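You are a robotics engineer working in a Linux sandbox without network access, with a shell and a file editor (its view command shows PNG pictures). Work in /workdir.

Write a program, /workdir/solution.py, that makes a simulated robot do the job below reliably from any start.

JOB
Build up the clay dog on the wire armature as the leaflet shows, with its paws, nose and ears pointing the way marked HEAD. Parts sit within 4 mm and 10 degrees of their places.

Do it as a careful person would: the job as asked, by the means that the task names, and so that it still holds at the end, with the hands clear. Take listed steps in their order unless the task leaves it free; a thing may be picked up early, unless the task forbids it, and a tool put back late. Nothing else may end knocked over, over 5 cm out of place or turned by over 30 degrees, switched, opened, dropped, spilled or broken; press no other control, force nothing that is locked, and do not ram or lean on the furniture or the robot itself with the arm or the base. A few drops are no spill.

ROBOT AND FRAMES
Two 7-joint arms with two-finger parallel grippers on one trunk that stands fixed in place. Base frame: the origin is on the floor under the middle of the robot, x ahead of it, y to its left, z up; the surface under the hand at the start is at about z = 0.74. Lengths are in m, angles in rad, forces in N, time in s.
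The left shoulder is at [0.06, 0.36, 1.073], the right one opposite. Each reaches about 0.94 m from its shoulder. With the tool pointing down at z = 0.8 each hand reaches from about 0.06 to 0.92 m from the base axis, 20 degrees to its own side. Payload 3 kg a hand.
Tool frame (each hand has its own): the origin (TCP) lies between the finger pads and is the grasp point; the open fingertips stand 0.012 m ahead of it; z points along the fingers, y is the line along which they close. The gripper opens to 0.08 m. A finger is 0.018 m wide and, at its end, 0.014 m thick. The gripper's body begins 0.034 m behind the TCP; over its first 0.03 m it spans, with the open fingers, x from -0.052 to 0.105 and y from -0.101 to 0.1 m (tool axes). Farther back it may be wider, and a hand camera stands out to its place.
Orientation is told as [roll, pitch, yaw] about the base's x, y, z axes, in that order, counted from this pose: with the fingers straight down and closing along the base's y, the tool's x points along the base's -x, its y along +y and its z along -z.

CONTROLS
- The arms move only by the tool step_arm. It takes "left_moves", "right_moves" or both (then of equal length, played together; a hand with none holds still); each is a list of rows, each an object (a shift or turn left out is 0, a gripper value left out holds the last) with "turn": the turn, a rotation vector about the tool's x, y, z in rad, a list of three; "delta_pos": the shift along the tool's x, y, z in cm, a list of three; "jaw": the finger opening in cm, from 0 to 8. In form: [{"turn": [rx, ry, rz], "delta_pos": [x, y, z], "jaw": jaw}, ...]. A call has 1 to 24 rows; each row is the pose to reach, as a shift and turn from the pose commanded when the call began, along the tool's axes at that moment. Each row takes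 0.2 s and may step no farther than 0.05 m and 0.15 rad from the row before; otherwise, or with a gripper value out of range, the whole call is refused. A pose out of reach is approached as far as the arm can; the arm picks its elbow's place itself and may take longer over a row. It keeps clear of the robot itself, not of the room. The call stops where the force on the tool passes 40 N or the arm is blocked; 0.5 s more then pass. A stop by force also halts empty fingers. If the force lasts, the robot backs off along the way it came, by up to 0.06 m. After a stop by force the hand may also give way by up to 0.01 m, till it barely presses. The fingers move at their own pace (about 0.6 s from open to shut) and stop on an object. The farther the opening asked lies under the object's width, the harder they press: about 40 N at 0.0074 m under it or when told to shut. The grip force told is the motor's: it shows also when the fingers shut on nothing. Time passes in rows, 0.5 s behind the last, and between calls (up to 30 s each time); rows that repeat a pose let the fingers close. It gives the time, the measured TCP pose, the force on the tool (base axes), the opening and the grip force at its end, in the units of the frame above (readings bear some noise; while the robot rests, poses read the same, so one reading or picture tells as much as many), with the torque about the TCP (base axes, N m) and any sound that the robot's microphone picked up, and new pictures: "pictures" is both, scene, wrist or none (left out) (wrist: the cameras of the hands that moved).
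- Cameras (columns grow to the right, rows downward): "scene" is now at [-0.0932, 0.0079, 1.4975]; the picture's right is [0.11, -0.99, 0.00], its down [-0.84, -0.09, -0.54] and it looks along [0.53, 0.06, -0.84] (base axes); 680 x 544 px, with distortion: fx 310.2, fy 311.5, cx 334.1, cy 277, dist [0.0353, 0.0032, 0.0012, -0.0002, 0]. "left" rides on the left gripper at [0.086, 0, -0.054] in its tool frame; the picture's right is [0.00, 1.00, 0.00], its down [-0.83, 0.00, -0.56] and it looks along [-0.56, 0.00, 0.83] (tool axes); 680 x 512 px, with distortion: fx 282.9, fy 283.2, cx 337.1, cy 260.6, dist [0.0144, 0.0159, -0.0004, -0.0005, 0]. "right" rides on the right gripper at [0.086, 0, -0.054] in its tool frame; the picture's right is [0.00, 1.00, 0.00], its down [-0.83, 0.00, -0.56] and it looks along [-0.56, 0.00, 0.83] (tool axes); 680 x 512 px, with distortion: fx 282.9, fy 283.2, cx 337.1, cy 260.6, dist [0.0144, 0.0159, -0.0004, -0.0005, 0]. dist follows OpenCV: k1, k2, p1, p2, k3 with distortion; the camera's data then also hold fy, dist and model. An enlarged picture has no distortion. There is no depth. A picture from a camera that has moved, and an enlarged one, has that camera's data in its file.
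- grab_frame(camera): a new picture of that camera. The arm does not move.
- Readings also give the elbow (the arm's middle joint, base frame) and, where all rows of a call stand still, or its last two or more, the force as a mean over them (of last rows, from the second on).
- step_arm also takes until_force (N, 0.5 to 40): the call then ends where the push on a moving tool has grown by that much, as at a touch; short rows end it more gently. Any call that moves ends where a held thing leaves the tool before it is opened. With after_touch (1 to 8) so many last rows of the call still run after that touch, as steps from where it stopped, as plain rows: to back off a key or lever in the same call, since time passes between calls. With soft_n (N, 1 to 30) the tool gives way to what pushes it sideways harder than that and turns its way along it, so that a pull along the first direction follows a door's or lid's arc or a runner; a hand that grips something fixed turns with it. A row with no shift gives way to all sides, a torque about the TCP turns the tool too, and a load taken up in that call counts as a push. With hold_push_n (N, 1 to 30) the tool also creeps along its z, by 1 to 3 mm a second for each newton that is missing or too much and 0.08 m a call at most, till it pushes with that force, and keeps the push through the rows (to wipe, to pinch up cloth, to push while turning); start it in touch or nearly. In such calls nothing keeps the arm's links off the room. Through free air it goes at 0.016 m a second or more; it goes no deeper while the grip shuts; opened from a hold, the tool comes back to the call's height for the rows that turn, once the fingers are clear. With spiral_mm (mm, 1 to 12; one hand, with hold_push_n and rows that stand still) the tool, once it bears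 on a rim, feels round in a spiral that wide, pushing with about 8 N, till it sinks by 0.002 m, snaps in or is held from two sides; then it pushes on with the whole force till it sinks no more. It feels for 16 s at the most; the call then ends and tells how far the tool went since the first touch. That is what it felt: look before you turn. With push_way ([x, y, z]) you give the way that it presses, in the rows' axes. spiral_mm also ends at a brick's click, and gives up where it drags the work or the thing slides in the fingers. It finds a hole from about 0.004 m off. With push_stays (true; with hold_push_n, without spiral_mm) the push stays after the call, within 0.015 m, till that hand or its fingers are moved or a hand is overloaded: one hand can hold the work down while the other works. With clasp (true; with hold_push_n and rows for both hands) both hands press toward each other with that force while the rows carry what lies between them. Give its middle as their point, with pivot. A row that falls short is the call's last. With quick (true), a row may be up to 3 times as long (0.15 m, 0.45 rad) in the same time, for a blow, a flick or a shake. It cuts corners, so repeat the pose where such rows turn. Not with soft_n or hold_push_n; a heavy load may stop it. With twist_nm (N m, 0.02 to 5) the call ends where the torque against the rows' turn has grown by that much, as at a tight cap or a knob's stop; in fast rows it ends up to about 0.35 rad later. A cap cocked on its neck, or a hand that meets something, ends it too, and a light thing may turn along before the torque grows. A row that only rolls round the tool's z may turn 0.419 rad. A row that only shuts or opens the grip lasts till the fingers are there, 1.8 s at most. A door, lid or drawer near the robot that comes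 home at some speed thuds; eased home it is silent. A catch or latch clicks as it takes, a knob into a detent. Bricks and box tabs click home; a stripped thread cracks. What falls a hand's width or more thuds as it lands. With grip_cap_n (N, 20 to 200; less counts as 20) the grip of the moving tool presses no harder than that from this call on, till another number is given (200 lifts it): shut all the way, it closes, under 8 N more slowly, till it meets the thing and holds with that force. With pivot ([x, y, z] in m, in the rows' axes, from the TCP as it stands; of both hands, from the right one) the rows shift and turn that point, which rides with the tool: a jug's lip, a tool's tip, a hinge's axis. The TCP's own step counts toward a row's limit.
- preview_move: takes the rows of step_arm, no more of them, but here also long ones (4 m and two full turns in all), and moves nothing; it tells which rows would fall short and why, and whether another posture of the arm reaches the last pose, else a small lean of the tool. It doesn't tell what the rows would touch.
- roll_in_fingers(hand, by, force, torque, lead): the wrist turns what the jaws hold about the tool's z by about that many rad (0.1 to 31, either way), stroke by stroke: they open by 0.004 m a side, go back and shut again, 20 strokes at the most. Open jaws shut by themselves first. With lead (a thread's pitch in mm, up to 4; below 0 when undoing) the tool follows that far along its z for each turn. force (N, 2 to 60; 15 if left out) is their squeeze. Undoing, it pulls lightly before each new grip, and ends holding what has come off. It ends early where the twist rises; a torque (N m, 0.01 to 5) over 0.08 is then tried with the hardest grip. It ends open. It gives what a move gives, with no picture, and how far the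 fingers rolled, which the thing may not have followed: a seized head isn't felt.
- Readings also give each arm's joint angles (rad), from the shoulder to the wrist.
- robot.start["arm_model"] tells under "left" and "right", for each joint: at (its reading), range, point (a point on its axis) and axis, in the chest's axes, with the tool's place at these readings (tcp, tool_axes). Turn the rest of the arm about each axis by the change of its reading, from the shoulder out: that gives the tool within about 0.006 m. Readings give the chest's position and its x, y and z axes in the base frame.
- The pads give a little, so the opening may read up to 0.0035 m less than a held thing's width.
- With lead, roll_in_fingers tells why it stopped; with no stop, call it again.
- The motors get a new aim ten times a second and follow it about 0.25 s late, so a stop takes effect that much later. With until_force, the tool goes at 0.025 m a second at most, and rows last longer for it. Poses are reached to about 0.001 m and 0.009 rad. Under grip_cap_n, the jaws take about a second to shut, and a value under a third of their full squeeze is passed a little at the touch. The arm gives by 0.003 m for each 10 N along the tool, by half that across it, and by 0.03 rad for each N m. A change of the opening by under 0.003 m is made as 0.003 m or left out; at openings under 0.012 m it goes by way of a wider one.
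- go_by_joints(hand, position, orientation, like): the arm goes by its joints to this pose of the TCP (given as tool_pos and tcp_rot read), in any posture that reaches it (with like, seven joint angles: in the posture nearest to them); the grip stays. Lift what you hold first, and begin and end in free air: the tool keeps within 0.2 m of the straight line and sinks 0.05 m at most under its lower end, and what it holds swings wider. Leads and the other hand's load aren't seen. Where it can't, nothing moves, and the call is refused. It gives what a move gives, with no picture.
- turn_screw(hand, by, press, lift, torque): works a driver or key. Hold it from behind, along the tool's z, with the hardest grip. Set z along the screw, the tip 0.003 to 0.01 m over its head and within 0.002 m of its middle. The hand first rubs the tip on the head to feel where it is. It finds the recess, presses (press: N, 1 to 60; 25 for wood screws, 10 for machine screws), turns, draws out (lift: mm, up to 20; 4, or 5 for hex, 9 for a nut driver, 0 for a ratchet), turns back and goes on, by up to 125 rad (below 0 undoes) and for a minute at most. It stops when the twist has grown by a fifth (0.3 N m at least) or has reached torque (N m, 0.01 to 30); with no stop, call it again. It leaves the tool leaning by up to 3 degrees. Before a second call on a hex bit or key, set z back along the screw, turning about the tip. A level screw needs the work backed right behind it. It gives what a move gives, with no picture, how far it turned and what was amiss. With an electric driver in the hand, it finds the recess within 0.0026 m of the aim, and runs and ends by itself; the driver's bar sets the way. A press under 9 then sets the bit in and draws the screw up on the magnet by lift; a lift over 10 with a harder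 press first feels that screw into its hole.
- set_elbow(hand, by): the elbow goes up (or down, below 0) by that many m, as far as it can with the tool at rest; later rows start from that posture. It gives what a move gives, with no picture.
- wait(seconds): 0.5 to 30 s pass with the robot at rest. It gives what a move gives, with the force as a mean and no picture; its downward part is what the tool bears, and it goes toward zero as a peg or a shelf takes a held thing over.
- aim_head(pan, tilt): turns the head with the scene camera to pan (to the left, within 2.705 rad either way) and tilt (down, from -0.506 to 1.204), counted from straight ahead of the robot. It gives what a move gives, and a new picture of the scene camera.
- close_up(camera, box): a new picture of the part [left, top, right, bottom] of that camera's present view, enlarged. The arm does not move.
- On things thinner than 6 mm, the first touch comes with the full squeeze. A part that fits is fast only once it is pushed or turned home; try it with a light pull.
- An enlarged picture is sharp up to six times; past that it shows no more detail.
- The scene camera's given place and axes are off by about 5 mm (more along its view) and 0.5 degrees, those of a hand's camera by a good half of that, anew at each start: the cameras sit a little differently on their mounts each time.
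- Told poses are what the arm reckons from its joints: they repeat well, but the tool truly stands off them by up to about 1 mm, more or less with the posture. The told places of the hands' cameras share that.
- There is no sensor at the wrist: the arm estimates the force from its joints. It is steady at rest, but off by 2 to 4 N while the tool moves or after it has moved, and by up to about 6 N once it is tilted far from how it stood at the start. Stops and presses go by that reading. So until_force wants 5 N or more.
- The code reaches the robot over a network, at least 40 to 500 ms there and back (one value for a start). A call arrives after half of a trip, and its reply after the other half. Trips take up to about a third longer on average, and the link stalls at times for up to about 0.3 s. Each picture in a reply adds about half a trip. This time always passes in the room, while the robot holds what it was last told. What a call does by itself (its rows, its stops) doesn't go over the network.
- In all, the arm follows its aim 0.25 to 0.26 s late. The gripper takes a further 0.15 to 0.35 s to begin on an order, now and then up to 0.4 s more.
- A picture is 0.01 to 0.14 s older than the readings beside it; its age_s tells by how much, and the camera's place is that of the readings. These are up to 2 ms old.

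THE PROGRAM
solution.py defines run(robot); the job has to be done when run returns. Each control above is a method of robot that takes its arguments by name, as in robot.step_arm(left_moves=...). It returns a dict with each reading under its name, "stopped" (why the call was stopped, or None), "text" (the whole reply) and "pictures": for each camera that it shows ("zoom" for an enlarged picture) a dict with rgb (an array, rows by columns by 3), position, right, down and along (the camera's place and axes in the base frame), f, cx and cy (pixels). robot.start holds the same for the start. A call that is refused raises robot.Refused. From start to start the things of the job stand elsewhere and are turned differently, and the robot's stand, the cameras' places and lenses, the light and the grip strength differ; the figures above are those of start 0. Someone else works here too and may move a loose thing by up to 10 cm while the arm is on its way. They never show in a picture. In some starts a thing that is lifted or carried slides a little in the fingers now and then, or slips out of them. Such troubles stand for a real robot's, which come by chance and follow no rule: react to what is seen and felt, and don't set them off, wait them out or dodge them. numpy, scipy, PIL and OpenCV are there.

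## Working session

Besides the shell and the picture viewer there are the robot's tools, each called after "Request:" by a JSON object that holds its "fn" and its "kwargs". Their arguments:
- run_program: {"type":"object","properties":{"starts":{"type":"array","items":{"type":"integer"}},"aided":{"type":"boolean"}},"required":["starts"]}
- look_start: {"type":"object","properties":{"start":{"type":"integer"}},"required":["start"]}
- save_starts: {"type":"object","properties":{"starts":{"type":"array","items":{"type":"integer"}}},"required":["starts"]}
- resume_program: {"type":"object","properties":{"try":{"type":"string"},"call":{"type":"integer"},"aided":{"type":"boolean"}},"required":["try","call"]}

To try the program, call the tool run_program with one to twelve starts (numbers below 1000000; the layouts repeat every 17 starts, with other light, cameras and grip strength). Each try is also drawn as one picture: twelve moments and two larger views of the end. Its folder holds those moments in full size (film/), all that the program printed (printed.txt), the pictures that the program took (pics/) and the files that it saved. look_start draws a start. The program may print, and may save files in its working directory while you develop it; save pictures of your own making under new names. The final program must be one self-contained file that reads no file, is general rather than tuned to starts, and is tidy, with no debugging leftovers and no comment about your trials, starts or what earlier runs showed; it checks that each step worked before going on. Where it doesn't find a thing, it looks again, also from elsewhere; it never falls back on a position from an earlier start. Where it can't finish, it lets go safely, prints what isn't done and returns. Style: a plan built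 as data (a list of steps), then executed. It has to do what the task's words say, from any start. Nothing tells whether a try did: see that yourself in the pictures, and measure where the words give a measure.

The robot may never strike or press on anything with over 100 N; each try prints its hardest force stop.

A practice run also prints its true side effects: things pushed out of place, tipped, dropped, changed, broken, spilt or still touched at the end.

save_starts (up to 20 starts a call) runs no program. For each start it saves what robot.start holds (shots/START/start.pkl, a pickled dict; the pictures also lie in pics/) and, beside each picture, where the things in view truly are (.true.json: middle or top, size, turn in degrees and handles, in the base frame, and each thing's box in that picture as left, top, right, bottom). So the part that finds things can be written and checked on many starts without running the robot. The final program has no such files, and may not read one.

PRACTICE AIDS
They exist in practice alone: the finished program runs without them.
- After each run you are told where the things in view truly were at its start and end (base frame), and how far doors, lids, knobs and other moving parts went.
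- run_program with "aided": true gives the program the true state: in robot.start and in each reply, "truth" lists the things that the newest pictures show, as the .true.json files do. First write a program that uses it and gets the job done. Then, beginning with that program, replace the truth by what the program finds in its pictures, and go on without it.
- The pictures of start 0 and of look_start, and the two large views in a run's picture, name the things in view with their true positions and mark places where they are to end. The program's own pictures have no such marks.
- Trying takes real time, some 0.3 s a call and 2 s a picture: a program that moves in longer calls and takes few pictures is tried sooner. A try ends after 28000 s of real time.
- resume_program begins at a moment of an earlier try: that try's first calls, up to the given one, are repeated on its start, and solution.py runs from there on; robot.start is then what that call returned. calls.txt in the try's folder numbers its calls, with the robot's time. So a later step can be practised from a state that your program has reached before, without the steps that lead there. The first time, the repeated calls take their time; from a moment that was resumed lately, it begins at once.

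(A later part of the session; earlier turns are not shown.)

```bash
cd /workdir; cat src/f_scene.py; cat src/c_shape.py; cat dev/final.py; cat dev/wrap.py; cat dev/j4.py; cat dev/ed.py
```

```text
# ------------------------------------------------------------------------------------------- scene

class Relief:
    """A map of heights in cells of 1 mm."""

    def __init__(self, heights):
        self.heights, self.wider = heights, {}

    @classmethod
    def level(cls, height):
        return cls(np.full(np.round(1000 * (AREA[1] - AREA[0])).astype(int), height, np.float32))

    def cells(self, points):
        index = (1000 * (points[..., :2] - AREA[0]) + 0.5).astype(np.int32)
        return index[..., 0].clip(0, len(self.heights) - 1), index[..., 1].clip(0, self.heights.shape[1] - 1)

    def at(self, points):
        return self.heights[self.cells(points)]

    def plus(self, *clouds):
        heights = self.heights.copy()
        for points in clouds:
            np.maximum.at(heights, self.cells(points), points[:, 2].astype(np.float32))
        return Relief(heights)

    def fill(self, corners, height):
        cv2.fillConvexPoly(self.heights, cv2.convexHull(np.stack(self.cells(corners)[::-1], 1)), height)
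        self.wider.clear()

    def widened(self, margin):
        if margin not in self.wider:
            self.wider[margin] = Relief(cv2.dilate(self.heights, disc(1000 * margin)))
        return self.wider[margin]

    def hides(self, target, eye):
        """Whether something stands between the eye and the surroundings of the target."""
        ray = target + np.outer(np.arange(0.045, 0.4, 0.004), unit(eye - target))
        return (self.at(ray) > ray[:, 2]).sum() > 2

    def touches(self, centres, radii):
        """For each set of balls, whether one of them reaches down into the relief."""
        spots = centres[:, :, None] + radii[:, None, None] * sphere(300)[140:]
        return (self.widened(0.006).at(spots) > spots[..., 2]).any((1, 2))


def armature_blocks(margin=0.0):
    """Points on the bottom and top of each wire and of each piece of the post."""
    blocks = [(foot, 0.0013, 0.0013, 0, WIRE_TOP) for foot in WIRES] + [(POST, *block) for block in POST_BLOCKS]
    return [foot + grid(np.linspace(-1, 1, 20) * (x + margin), np.linspace(-1, 1, 20) * (y + margin),
                        [bottom - margin, top + margin]).reshape(-1, 3) for foot, x, y, bottom, top in blocks]


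def prism(corners, top):
    return np.array([[*corner, height] for corner in corners for height in np.linspace(TABLE, top, 9)])


def dog_skin(shapes, steps):
    """Points on the parts of these steps when they are in place, in the armature's frame."""
    return np.vstack([shapes[step.part].skin + np.array(seat) / 1000 for step in steps for seat in step.seats])


class Scene:
    """What is known of the table: the fixed things, the loose parts and the parts already built in."""

    def __init__(self, pictures, armature, shapes):
        self.armature, self.shapes = armature, shapes
        self.loose, self.built, self.strays, self.screens = [], [], np.zeros((0, 3)), []
        self.ground = Relief.level(TABLE)
        cells = grid(*map(np.arange, *AREA, [0.003] * 2), [TABLE + 0.006])[:, :, 0]
        table, mat, clay = (share_of_views(pictures, cells, test) for test in (
            lambda picture: picture.ground == 1, lambda picture: picture.ground == 2, lambda picture: picture.clay > 2))

        def patches(mask, core=True):
            labels, count = ndimage.label(ndimage.binary_opening(mask, np.ones((5, 5))))
            return [cells[(labels == label) & core][:, :2].astype(np.float32) for label in range(1, count + 1)]
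        self.edge = cv2.convexHull(max(patches(table + mat + clay > 0.7), key=len))
        for patch in patches(mat > 0.5):
            middle, size, angle = cv2.minAreaRect(patch)
            if min(size) > 0.06 and self.room(middle) > 0:
                corners = cv2.boxPoints((middle, (size[0] + 0.005, size[1] + 0.005), angle))
                self.ground.fill(corners, MAT_TOP)
                self.screens += [prism(side, MAT_TOP) for side in zip(corners, np.roll(corners, 1, 0))]
        self.ground.fill(apply(armature, BOARD), BOARD_TOP)
        covered = (table + mat < 0.2) & (self.ground.widened(0.01).at(cells) < BOARD_TOP - 0.001)
        for patch in patches(covered, ndimage.binary_opening(covered & (clay < 0.5), np.ones((2, 2)))):
            patch = patch[[max(self.room(spot), self.room(spot - [0.2, 0])) > 0.012 for spot in patch]]
            if len(patch) > 150:
                self.add_tall(cv2.convexHull(patch[patch[:, 0] < patch[:, 0].min() + 0.22])[:, 0])

    def add_tall(self, corners):
        """Adds a tall thing with that footprint. The leaflet and the plaster cast are known by their width."""
        front = unit(min(np.roll(corners, -1, 0) - corners, key=lambda side: side[1]))
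        axes = turn_z(np.arctan2(front[1], front[0]))
        along, depth = (corners @ axes[:2, :2]).T
        foot = along[depth < depth.min() + 0.02]
        if abs(np.ptp(foot) - PLINTH[0]) < 0.015:
            top = pose(axes, axes @ [foot.min() + np.ptp(foot) / 2, depth.min() + PLINTH[1] / 2, TABLE + PLINTH[2]])
            cast = Relief.level(TABLE).plus(*[apply(top, dog_skin(self.shapes, PLAN) * [way, 1, 1]) for way in (1, -1)])
            self.ground.fill(corners, top[2, 3])
            self.ground = Relief(np.maximum(self.ground.heights, cast.widened(0.005).heights))
        else:
            lean = LEAFLET_LEAN * (abs(np.ptp(foot) - LEAFLET_WIDTH) < 0.07)
            for height in np.arange(0, TALLEST - TABLE - 0.025, 0.01):
                self.ground.fill(corners + lean * height * axes[:2, 1], TABLE + 0.03 + height)
        self.screens.append(prism(corners, TALLEST))

    def room(self, spot):
        """How far a spot lies within the table's edge."""
        return cv2.pointPolygonTest(self.edge, (float(spot[0]), float(spot[1])), True)

    def askew(self, frame):
        """By how much a pose is turned away from HEAD."""
        return heading(inverse(self.armature) @ frame)

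    def called(self, name):
        return [part for part in self.loose if part.shape.name == name]

    def relief(self, without=None):
        """The heights of everything, with one loose part left out."""
        skins = [part.skin for part in self.loose + self.built if part is not without]
        return self.ground.plus(self.strays, apply(self.armature, np.vstack(armature_blocks())), *skins)

    def free_spots(self, place, count=4):
        """Level spots within easy reach where the part from a place could be set down, the roomiest first."""
        heights = place.relief.widened(0.003).heights[::5, ::5]
        cells = np.dstack([AREA[0] + 0.005 * grid(*map(np.arange, heights.shape)), heights])
        level = ndimage.distance_transform_edt(ndimage.morphological_gradient(heights, 3) < 0.001) * 0.005
        clear = ndimage.distance_transform_edt(heights < MAT_TOP + 0.012) * 0.005
        aside = (np.abs(cells[..., :2] - [0.46, 0]) - [0.1, 0.3]).clip(0).sum(2)
        merit = np.minimum(clear, 0.13) - 0.3 * aside - 0.02 * (heights > TABLE + 0.005)
        usable = (level > place.shape.radius + 0.01) & (heights < MAT_TOP + 0.001) & (aside < 0.25)
        spots = []
        for spot in cells[usable][np.argsort(-merit[usable])]:
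            if self.room(spot) > 0.08 and all(np.linalg.norm(spot - other) > 0.12 for other in spots):
                spots.append(spot)
                if len(spots) == count:
                    break
        return spots

    def mark_blind(self, picture, target=None):
        """Marks in a picture what the fixed things and the dog may hide, of all or of a target."""
        blocks = [apply(self.armature, block) for block in armature_blocks(0.002)]
        for points in self.screens + blocks + [part.skin for part in self.built]:
            if target is None or (points.mean(0) - target)[:2] @ unit((picture.eye - target)[:2]) > 0.008:
                picture.blind |= picture.silhouette(points)
        picture.blind &= picture.ground != 1

    def carve(self, pictures, low, high):
        """The small cubes off the board, between two corners, that look like clay in all the pictures."""
        cells = grid(*map(np.arange, low, high, [0.003] * 2), [0]).reshape(-1, 3)
        cells[:, 2] = self.ground.widened(0.003).at(cells)
        cells = cells[cells[:, 2] < BOARD_TOP - 0.001].astype(np.float32)
        found = []
        for height in np.arange(TABLE + 0.003, TABLE + 0.095, 0.003):
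            cubes = cells[cells[:, 2] < height - 0.002] * [1, 1, 0] + height * UP
            free, clay = np.zeros((2, len(cubes)), int)
            for picture in pictures:
                pixels, depth = picture.project(cubes)
                shown = picture.shows(pixels)
                free += shown & (picture.nearest(picture.gap, pixels) * depth > 0.001 * picture.focal)
                clay += shown & (picture.nearest(picture.clay, pixels) > 2)
                cubes, free, clay = cubes[free < 2], free[free < 2], clay[free < 2]
            found.append(cubes[clay >= 3 + 5 * free])
        return np.vstack(found)

    def unexplained(self, pictures, cubes):
        """The cubes that look like clay where neither a known part nor the board or the table's rim shows."""
        cubes = cubes[[self.room(cube) > 0.008 for cube in cubes]]
        board, votes = prism(apply(self.armature, BOARD)[:, :2], BOARD_TOP), np.zeros(len(cubes))
        for picture in pictures:
            known = (picture.blind | picture.silhouette(board)).astype(np.uint8)
            for part in self.loose:
                part.shape.draw(known, picture.project(apply(part.frame, part.shape.vertices))[0])
            pixels, depth = picture.project(cubes)
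            apart = picture.nearest(cv2.distanceTransform(1 - known, cv2.DIST_L2, 3), pixels) * depth / picture.focal
            votes += picture.shows(pixels) & (picture.nearest(picture.clay, pixels) > 2) & (apart > 0.002)
        return cubes[votes >= 2]

    def survey(self, pictures, low, high, target=None):
        """Finds anew the loose parts between two corners, and the pins and whatever else is there."""
        def within(points):
            return ((points[..., :2] > low) & (points[..., :2] < high)).all(-1)
        for picture in pictures:
            self.mark_blind(picture, target)
        cubes = self.carve(pictures, low - 0.03, high + 0.03)
        self.loose = [part for part in self.loose if not within(part.centre)]
        for part in self.loose:
            cubes = apart_from(part, cubes)
        pending, rest = lumps(cubes), np.zeros((0, 3))
        while pending:
            lump = pending.pop()
            part = recognise(lump, pictures, self.shapes.values(), self.ground) if within(lump).any() else None
            if part is None or len(apart_from(part, lump)) > 0.95 * len(lump):
                rest = np.vstack([rest, lump[within(lump)]])
            else:
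                self.loose.append(part)
                pending += lumps(apart_from(part, lump))
        self.strays = np.vstack([self.strays[~within(self.strays)], self.unexplained(pictures, rest) + 0.001 * UP])


# ------------------------------------------------------------------------------------------ shapes

# The parts, each a stack of convex slices along an axis, with pegs (x, y, bottom, top, radius in mm,
# and sides). A row holds a slice's level and how far it reaches in 24 directions, in 0.1 mm.
MODELS = {}


def loft(levels, reach, axis="z"):
    """The corners of each slice, and the normals of the faces below, between and above the slices."""
    count = reach.shape[1]
    ways = circle(count)
    lines = np.linalg.inv(np.stack([ways, np.roll(ways, -1, 0)], 1))
    flat = (lines @ np.stack([reach, np.roll(reach, -1, 1)], -1)[..., None])[..., 0]
    corners = np.dstack([flat, np.tile(levels[:, None], count)])
    slopes = -np.diff(reach, axis=0) / np.diff(levels)[:, None]
    walls = unit(np.dstack([np.tile(ways, (len(slopes), 1, 1)), slopes]))
    normals = np.concatenate([np.tile(-UP, (1, count, 1)), walls, np.tile(UP, (1, count, 1))])
    order = [2, 0, 1] if axis == "x" else [0, 1, 2]
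    return corners[..., order], normals[..., order]


class Shape:
    """The mesh of a part, with points on its skin and its centre of mass."""

    def __init__(self, name):
        axis, pegs, table = MODELS[name]
        rows = np.array(table.split(), float).reshape(-1, 25) / 1e4
        lofts = [loft(rows[:, 0], rows[:, 1:], axis)]
        for x, y, bottom, top, radius, sides in pegs:
            reach = np.tile(radius + circle(sides) @ [x, y], (2, 1))
            lofts.append(loft(np.array([bottom, top]) / 1e3, reach / 1e3))
        self.name, self.bands = name, []
        edges, faces, quads, quad_normals, first = [], [], [], [], 0
        for corners, normals in lofts:
            index = first + np.arange(corners.size // 3).reshape(corners.shape[:2])
            first += index.size
            self.bands += [index[level:level + 2].ravel() for level in range(len(index) - 1)]
            edges += [np.dstack([index[:-1], index[1:]]), np.dstack([np.roll(index, 1, 1), index])]
            faces += [np.dstack([normals[1:-1], np.roll(normals[1:-1], -1, 1)]),
                      np.dstack([normals[:-1], normals[1:]])]
            rings = np.pad(corners, ((1, 1), (0, 0), (0, 0)), "edge")
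            rings[[0, -1]] = rings[[0, -1]].mean(1, keepdims=True)
            before = np.roll(rings, 1, 1)
            quads.append(np.stack([before[:-1], rings[:-1], rings[1:], before[1:]], 2).reshape(-1, 4, 3))
            quad_normals.append(normals.reshape(-1, 3))
        self.vertices = np.vstack([corners.reshape(-1, 3) for corners, _ in lofts])
        self.edges = np.vstack([pairs.reshape(-1, 2) for pairs in edges])
        self.faces = np.vstack([pairs.reshape(-1, 2, 3) for pairs in faces])
        quads = np.vstack(quads)
        u, v = grid(np.linspace(0, 1, 40), np.linspace(0, 1, 16)).reshape(-1, 2).T
        skin = (np.c_[(1 - u) * (1 - v), u * (1 - v), u * v, (1 - u) * v] @ quads).reshape(-1, 3)
        kept = thinned(skin, 0.0015)
        self.skin, self.normals = skin[kept], np.vstack(quad_normals)[kept // len(u)]
        triangles = np.vstack([quads[:, :3], quads[:, [0, 2, 3]]])
        volumes = np.linalg.det(triangles) / 6
        self.volume, self.centre = volumes.sum(), volumes @ triangles.sum(1) / 4 / volumes.sum()
        self.radius = np.linalg.norm(self.vertices - self.centre, axis=1).max()
        self.hull = self.vertices[ConvexHull(self.vertices).vertices] - self.centre
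        ways = grid(*[np.arange(-15, 16, dtype=np.float32)] * 3)
        self.tips = self.hull[np.stack([(sheet @ self.hull.T).argmax(-1) for sheet in ways])]

    def farthest(self, ways):
        """The points that lie farthest out in these directions, counted from the centre."""
        index = (15 * ways + 15.5).astype(np.int8)
        return self.tips[index[..., 0], index[..., 1], index[..., 2]]

    @cached_property
    def rests(self):
        """The rotations in which the part rests on a table, each with the tilt that makes it fall."""
        ups = np.vstack([-ConvexHull(self.hull).equations[:, :3], sphere(1500)])
        heights = -(ups @ self.hull.T).min(1)
        lower = [(ups[heights < height - 1e-5] @ up).max(initial=0) for up, height in zip(ups, heights)]
        firmness = np.arccos(np.minimum(lower, 1)) / 2
        firm = np.flatnonzero(firmness > 0.165)
        return [(righting(ups[index]), firmness[index]) for index in firm[thinned(ups[firm] + 0.1, 0.2)]]

    def resting(self, rotation, spot):
        """The pose with that rotation in which the part lies on the spot."""
        return pose(rotation, spot - (self.hull @ rotation[2]).min() * UP - rotation @ self.centre)

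    def outline(self, picture, frame, spacing=0.0012):
        """Points along the outline in a picture: their places, their pixels and the outward normals."""
        sight = apply(inverse(frame), picture.eye) - self.vertices[self.edges[:, 0]]
        sides = (self.faces @ sight[..., None])[..., 0]
        rim = np.flatnonzero(sides.prod(1) < 0)
        corners, depth = picture.project(apply(frame, self.vertices))
        scale = picture.focal / depth.mean()
        runs = corners[self.edges[rim, 1]] - corners[self.edges[rim, 0]]
        lengths = np.r_[0, np.cumsum(np.linalg.norm(runs, axis=1))] / scale
        spots = np.arange(spacing / 2, lengths[-1], spacing)
        which, share = np.divmod(np.interp(spots, lengths, np.arange(len(lengths))), 1)
        edge, runs = rim[which.astype(int)], unit(runs[which.astype(int)])
        start, end = self.vertices[self.edges[edge].T]
        points = apply(frame, start + share[:, None] * (end - start))
        pixels, normals = picture.project(points)[0], runs[:, ::-1] * [1, -1]
        outward = unit((np.abs(sides[edge, ::-1, None]) * self.faces[edge]).sum(1)) @ frame[:3, :3].T
        normals *= np.sign(((picture.project(points + 1e-4 * outward)[0] - pixels) * normals).sum(1))[:, None]
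        zoom = 1 / (0.00025 * scale)
        origin = corners.min(0) - 6 / zoom
        canvas = np.zeros(((corners.max(0) - origin) * zoom + 7).astype(int)[::-1], np.uint8)
        self.draw(canvas, (corners - origin) * zoom)
        column, row = np.round((pixels - origin) * zoom + 2 * normals).astype(int).T
        outer = canvas[row, column] == 0
        return points[outer], pixels[outer], normals[outer]

    def draw(self, canvas, corners):
        corners = np.round(np.clip(corners, -1e4, 1e4) * 16).astype(np.int32)
        for band in self.bands:
            cv2.fillConvexPoly(canvas, cv2.convexHull(corners[band]), 1, shift=4)


class Part:
    """A clay part and where it is."""

    def __init__(self, shape, frame, match=1.0):
        self.shape, self.frame, self.match = shape, frame, match
        self.centre, self.skin = apply(frame, shape.centre), apply(frame, shape.skin)
import re,subprocess
subprocess.run(['python3','/workdir/dev/build.py'])
s=open('/workdir/dev/dog.py').read()
s=s[:s.index('\n\ndef note(')].rstrip('\n')+'\n'
s=''.join(l for l in s.splitlines(True) if not re.match(r'\s*note\(',l))
open('/workdir/dev/clean.py','w').write(s)
for i,l in enumerate(s.split('\n'),1):
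    if len(l)>120: print(i,len(l),l)
print(len(s.split('\n')),'lines')
"""dev only: runs dog.py with logging, recording and state snapshots"""
import sys,os,time,pickle,copy,traceback,resource,importlib
os.environ['OMP_NUM_THREADS']=os.environ['OPENBLAS_NUM_THREADS']='1'
import dog
from dog import *
cv2.setNumThreads(1)
np.set_printoptions(precision=1,suppress=True,linewidth=200)
def slim(r):
    r=dict(r); r['pictures']={k:{a:b for a,b in p.items() if a!='rgb'} for k,p in (r.get('pictures') or {}).items()}; return r
class Rec:
    def __init__(s,rb):
        s.rb=rb; s.start=rb.start; s.Refused=rb.Refused; s.f=open('rec.pkl','wb'); s.n=0; s.t=0; s.put(('start',{},slim(rb.start)))
    def put(s,x): pickle.dump(x,s.f); s.f.flush()
    def __getattr__(s,name):
        def call(**kw):
            s.n+=1
            try: r=getattr(s.rb,name)(**kw)
            except s.rb.Refused as e: s.put((name,kw,str(e))); dog.note('  refused',name,str(e)[:100]); raise
            s.t=r.get('time_s',s.t); s.put((name,kw,slim(r)))
            if r.get('stopped') or 'thud' in r['text']: dog.note('  STOP',name,str(r.get('stopped'))[:110],'THUD' if 'thud' in r['text'] else '')
            return r
        return call
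def desc(m):
    out=''
    for pl in (m.start,m.goal):
        R=pl.frame[:3,:3]@m.grip[:3,:3]; c,o,d=pl.judge(m.grip[:3,:3],m.grip[None,:3,3],np.array([m.width]),pl.drop)[:,0]
        out+=' | (%.3f %.3f) up%3.0f tilt%+3.0f roll%+3.0f az%4.0f c%.1f drop%.0f'%(*pl.frame[:2,3],np.degrees(np.arccos(pl.frame[2,2].clip(-1,1))),np.degrees(np.arctan2(R[2,0],-R[2,2])),np.degrees(np.arcsin(R[2,1])),np.degrees(np.arctan2(-R[0,1],R[1,1])),c,d*1e3)
    return '%.1f %s w%.0f'%(m.cost,m.hand[0],m.width*1e3)+out
def freeze(B):
    S=B.scene; f=lambda L:[(p.shape.name,p.frame,p.match) for p in L]
    d={k:v for k,v in S.__dict__.items() if k not in('shapes','loose','built','ground')}
    return dict(d=d,loose=f(S.loose),built=f(S.built),cams=copy.deepcopy(B.body.cameras),arms=B.body.arms,offsets=dict(B.offsets),shunned=list(B.shunned))
def thaw(z,ground,B=None,shapes={}):
    if not shapes: shapes.update({n:Shape(n) for n in MODELS})
    if B is None: B=Builder.__new__(Builder); B.body=Body.__new__(Body)
    B.shapes=shapes; S=Scene.__new__(Scene); S.__dict__.update(z['d']); S.shapes=shapes; S.ground=Relief(ground)
    S.loose,S.built=[[Part(shapes[n],F,m) for n,F,m in z[k]] for k in('loose','built')]
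    B.scene=S; B.body.cameras=z['cams']; B.body.arms=z['arms']; [setattr(a,'side',SIDE[h]) for h,a in z['arms'].items()]; B.offsets=z['offsets']; B.shunned=z['shunned']; return B
def read(name):
    L=[]
    with open(name,'rb') as f:
        while True:
            try: L.append(pickle.load(f))
            except Exception: return L
def state(run,call):
    L=[z for z in read(run+'/states.pkl') if z[0]<=call]; return L[-1],np.load(run+'/ground.npz')['g']
def main(robot,resume=None,until=None):
    r=Rec(robot); log=open('log.txt','w'); t0=time.time()
    def note(*a):
        if a[0]=='ATTEMPT': snap(*a[1:]); a=(a[0],a[2].part)
        print('%d %.0fs c%.0f'%(r.n,r.t,time.process_time()),*[desc(x) if isinstance(x,Move) else x for x in a],file=log,flush=True)
    dog.note=note
    import builtins
    def pr(*a): note('PRINT',*a); builtins.print(r.n,*a)
    dog.print=pr
    sf=open('states.pkl','wb')
    def snap(B,step):
        if not os.path.exists('ground.npz'): np.savez_compressed('ground.npz',g=B.scene.ground.heights); note('armature',six(pose(turn_z(np.pi/2)),B.scene.armature),{h:v*1e3 for h,v in B.offsets.items()},len(B.scene.loose))
        pickle.dump((r.n,step.part,freeze(B)),sf); sf.flush()
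        if step.part==until: raise Unfinished('dev stop')
    prep=Builder.prepare
    def prepare(B,step):
        if step is PLAN[0]: snap(B,step)
        prep(B,step)
    Builder.prepare=prepare
    if resume:
        (n,part,z),g=state(*resume)
        def init(B,rb):
            B.body=Body.__new__(Body); B.body.robot=rb; B.body.reading=rb.wait(seconds=.5); B.body.parked=set(); thaw(z,g,B)
        Builder.__init__=init; Builder.map_table=lambda B:None; Builder.prepare=lambda B,s:None
        k=[s.part for s in PLAN].index(part); build=Builder.build
        Builder.build=lambda B,step:build(B,step) if PLAN.index(step)>=k else None
    try: dog.run(r)
    except Exception: note(traceback.format_exc()); print(traceback.format_exc()[-900:])
    print('calls',r.n,'sim %.0f cpu %.0f real %.0f rss %d'%(r.t,time.process_time(),time.time()-t0,resource.getrusage(0).ru_maxrss/1e3))

def relief_image(S,centre=None,half=.2,zoom=2):
    H=S.relief().widened(.001).heights
    im=cv2.applyColorMap((np.sqrt((H-.739)/.36).clip(0,1)*255).astype(np.uint8),cv2.COLORMAP_TURBO)
    cv2.polylines(im,[((S.edge[:,0]-AREA[0])*1000)[:,::-1].astype(np.int32)],True,(255,255,255),1)
    im[S.ground.cells(S.strays)]=255
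    if centre is not None:
        im=np.pad(im,((300,300),(300,300),(0,0))); i,j=((np.array(centre)[:2]-AREA[0])*1000+300).astype(int); h=int(half*1000); im=im[i-h:i+h,j-h:j+h]
    return cv2.resize(im[::-1,::-1],None,fx=zoom,fy=zoom,interpolation=cv2.INTER_NEAREST if zoom>=1 else cv2.INTER_AREA)
"""re-plan the moves whose grips were sloped"""
from j2 import *
import time
lo=float(sys.argv[2]) if len(sys.argv)>2 else .2
rows=[r for r in D if r['slope']>=lo][int(sys.argv[1])::2]
for r in rows:
    R=Run('/workdir/runs/'+r['run']); B=R.at(r['n']); S=B.scene; shp=B.shapes[r['name']]
    if R.step.part!=r['name']: continue
    c=S.called(r['name']); p=Part(shp,r['part'])
    if c: S.loose.remove(min(c,key=lambda q:np.linalg.norm(q.centre-p.centre)))
    S.loose.append(p); t=time.time()
    old='%s %d %s %s up%d t%d r%d c%.0f m%d s%.2f'%(r['run'][-3:],r['n'],r['name'][:9],r['kind'][:2],r['up'],r['tilt'],r['roll'],r['cost'],r['margin'],r['slope'])
    try:
        m=B.choose(R.step,[p],[]); f=features(m.start.shape,m.grip); d=wrap.desc(m).split('|'); g=lambda s:' '.join(re.findall(r'up *\d+|tilt *\S+|roll *\S+|drop\d+',s)).replace('tilt','t').replace('roll','r')
        print(old,'->','se' if m.goal.entry else 'st',d[0],g(d[1]),'|',g(d[2]),'m%d s%.2f'%(f['margin'],f['slope']),'%.0fs'%(time.time()-t),flush=True)
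    except Trouble as e: print(old,'->',e,flush=True)
def sub(f,a,b):
    f="/workdir/"+(f if "/" in f or "." in f else "src/"+f+".py"); s=open(f).read(); assert s.count(a)==1,(f,a,s.count(a)); open(f,'w').write(s.replace(a,b))
def cut(f,a,b,new):
    f="/workdir/"+(f if "/" in f or "." in f else "src/"+f+".py"); s=open(f).read(); i=s.index(a); j=s.index(b,i) if b else len(s); open(f,'w').write(s[:i]+new+s[j:])
```

```bash
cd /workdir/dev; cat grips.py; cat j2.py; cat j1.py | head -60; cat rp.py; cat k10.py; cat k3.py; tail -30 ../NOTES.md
```

```text
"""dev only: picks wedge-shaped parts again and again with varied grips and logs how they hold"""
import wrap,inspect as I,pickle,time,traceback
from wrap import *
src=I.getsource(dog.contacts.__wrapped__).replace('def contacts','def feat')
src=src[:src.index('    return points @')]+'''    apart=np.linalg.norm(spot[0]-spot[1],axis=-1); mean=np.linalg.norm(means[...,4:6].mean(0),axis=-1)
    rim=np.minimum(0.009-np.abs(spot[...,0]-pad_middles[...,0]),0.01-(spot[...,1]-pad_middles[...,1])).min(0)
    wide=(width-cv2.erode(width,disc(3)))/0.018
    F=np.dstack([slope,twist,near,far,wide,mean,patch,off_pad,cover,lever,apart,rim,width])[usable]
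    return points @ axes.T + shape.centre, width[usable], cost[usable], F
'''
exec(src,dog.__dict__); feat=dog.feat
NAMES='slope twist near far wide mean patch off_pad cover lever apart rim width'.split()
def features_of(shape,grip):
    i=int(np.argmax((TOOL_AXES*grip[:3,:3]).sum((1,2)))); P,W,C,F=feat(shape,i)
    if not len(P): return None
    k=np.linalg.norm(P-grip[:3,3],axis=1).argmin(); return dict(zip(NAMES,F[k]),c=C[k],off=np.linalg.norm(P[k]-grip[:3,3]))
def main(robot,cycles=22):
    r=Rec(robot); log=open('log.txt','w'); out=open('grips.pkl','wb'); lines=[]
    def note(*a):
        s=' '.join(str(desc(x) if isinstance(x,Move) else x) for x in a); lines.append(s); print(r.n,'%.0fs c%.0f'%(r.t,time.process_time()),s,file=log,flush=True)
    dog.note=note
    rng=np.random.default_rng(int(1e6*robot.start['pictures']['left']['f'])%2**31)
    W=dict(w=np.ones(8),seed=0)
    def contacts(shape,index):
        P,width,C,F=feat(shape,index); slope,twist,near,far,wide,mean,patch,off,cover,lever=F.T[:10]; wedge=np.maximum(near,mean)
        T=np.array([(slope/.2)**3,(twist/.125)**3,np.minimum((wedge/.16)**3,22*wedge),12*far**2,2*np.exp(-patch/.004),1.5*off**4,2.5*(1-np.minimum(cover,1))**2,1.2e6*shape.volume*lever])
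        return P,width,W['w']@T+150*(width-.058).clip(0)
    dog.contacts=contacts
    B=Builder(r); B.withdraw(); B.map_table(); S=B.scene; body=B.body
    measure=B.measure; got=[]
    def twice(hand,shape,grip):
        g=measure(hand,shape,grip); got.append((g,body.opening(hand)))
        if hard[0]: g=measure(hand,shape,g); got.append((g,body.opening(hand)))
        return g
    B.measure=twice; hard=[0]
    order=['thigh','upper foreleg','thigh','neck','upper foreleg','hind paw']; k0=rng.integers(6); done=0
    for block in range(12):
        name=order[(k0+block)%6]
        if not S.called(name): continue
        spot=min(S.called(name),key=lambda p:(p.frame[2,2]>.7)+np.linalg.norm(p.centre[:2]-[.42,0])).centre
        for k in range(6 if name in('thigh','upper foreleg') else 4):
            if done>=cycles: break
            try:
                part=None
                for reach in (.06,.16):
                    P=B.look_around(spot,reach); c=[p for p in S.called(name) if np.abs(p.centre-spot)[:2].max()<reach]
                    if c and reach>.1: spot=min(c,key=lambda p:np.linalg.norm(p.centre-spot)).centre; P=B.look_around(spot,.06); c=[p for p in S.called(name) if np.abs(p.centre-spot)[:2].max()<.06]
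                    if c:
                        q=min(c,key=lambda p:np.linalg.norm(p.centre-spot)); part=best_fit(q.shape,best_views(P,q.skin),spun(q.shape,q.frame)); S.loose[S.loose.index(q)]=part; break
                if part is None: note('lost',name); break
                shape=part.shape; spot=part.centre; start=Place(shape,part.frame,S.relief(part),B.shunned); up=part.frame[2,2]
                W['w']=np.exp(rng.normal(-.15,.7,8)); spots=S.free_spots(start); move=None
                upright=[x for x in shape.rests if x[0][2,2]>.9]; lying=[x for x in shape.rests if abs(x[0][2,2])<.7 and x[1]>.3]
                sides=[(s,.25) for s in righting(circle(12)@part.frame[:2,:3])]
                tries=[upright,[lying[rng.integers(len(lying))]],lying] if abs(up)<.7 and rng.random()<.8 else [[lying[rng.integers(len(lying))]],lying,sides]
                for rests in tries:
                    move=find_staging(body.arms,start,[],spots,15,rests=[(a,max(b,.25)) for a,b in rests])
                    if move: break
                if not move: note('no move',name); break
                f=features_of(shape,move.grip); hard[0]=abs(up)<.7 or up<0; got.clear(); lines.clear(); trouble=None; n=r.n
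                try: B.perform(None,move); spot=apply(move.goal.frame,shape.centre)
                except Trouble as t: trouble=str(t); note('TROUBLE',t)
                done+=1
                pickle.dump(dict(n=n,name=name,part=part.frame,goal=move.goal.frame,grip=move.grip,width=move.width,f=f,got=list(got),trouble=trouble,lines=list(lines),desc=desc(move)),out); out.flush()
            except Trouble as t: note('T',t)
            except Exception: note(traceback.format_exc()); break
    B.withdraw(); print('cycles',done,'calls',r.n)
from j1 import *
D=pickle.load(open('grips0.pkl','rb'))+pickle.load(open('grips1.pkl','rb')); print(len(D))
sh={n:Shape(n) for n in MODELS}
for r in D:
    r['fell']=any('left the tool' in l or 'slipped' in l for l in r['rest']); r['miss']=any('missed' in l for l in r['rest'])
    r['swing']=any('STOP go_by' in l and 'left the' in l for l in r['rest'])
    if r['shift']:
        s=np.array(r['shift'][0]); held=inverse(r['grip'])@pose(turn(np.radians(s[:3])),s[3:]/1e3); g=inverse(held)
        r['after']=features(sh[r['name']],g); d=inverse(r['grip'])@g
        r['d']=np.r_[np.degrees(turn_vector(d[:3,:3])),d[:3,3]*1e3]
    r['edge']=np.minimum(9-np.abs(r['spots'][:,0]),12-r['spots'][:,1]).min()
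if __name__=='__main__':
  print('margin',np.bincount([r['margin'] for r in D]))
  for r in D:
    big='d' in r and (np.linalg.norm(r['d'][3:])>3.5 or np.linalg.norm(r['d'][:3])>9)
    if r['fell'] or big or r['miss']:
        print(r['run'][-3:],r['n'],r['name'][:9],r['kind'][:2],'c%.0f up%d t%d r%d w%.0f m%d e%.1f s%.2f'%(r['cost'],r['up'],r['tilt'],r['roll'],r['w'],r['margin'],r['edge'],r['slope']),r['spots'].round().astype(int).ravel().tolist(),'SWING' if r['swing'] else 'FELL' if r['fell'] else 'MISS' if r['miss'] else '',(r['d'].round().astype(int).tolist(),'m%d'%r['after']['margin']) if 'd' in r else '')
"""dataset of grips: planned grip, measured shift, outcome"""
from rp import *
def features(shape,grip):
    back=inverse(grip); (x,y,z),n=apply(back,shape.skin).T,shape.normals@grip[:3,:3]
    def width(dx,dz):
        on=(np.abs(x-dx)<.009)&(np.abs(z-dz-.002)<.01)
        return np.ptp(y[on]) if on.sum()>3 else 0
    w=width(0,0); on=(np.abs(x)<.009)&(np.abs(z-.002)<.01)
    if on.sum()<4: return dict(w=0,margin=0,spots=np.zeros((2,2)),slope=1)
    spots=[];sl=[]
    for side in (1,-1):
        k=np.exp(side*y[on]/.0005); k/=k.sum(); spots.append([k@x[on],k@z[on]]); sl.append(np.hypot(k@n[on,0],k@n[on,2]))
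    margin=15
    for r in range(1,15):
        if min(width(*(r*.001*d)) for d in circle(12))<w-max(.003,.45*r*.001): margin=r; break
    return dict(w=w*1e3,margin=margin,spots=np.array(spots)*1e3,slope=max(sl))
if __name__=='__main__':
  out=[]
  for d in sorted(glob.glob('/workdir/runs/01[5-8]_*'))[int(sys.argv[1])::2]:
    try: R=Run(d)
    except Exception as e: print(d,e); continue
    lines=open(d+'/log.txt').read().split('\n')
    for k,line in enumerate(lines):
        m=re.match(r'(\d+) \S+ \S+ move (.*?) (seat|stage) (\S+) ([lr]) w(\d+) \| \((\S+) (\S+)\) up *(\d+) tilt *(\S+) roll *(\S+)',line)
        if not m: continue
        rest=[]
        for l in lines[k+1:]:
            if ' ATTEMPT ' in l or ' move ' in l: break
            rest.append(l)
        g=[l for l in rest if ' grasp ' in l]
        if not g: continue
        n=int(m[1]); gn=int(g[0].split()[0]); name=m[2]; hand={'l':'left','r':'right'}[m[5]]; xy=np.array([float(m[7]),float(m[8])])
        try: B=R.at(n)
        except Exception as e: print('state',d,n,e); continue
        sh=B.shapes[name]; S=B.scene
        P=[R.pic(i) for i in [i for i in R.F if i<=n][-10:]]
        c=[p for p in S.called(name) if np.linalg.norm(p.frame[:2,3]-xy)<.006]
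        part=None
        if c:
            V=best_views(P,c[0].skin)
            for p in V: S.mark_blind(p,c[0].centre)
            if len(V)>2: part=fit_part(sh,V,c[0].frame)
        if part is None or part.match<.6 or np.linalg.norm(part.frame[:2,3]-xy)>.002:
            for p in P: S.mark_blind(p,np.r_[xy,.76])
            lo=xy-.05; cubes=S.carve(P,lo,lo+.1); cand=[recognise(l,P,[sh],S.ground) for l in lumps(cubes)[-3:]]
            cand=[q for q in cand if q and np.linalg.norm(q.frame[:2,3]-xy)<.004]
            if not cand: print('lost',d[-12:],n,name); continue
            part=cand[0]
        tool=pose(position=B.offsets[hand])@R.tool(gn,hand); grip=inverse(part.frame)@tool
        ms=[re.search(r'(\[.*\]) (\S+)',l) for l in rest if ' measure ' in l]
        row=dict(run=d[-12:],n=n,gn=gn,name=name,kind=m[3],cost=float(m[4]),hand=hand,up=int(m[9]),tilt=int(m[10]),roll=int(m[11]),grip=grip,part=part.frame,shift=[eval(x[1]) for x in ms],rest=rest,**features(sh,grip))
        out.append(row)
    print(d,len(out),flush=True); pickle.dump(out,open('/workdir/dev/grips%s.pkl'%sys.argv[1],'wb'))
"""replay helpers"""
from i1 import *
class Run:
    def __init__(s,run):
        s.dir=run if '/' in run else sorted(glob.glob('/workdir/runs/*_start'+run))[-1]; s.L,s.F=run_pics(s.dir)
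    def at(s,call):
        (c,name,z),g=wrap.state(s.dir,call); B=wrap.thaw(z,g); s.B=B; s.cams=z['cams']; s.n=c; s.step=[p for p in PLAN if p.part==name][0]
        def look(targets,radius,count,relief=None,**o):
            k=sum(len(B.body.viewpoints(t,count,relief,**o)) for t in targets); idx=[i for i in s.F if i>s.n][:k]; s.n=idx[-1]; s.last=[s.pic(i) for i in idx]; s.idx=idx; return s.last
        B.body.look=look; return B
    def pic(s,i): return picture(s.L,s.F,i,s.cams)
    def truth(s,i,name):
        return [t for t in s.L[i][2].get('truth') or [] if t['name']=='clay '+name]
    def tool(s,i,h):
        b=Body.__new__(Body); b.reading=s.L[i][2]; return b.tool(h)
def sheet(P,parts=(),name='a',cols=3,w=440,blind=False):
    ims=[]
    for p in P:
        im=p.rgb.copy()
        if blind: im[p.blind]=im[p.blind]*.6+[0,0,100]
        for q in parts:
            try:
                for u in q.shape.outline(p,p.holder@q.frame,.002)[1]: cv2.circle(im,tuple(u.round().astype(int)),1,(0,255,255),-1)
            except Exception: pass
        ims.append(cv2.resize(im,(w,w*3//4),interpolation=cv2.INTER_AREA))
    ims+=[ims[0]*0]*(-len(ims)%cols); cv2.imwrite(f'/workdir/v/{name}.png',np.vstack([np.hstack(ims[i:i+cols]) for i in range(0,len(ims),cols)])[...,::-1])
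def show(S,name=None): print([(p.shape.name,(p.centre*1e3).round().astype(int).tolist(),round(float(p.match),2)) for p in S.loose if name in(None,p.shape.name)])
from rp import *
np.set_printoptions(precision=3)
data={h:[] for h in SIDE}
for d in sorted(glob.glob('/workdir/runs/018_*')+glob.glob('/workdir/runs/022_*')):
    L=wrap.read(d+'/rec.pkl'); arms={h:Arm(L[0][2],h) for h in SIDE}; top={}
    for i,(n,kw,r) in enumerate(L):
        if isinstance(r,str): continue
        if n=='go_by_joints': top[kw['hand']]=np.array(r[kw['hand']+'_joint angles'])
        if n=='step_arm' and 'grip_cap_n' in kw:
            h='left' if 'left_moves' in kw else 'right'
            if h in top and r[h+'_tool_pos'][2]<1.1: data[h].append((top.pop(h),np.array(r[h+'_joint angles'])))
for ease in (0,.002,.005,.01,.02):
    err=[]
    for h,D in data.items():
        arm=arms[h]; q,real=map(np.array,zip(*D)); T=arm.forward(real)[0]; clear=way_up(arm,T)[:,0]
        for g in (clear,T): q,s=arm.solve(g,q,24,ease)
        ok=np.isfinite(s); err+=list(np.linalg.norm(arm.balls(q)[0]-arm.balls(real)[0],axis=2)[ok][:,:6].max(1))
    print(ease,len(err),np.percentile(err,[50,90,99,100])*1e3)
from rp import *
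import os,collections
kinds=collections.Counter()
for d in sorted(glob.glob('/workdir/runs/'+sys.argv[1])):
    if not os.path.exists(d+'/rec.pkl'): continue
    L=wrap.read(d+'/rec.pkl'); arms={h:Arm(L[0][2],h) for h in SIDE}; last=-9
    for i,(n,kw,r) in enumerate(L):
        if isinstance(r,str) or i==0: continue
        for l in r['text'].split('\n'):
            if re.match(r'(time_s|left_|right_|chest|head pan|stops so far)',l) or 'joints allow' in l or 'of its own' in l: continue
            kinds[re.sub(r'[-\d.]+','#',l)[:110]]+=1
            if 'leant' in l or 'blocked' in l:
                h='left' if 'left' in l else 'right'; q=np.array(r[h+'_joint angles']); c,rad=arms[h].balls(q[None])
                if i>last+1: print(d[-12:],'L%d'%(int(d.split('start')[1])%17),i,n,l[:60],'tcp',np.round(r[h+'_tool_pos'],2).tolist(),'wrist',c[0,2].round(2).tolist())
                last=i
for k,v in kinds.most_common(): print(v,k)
```

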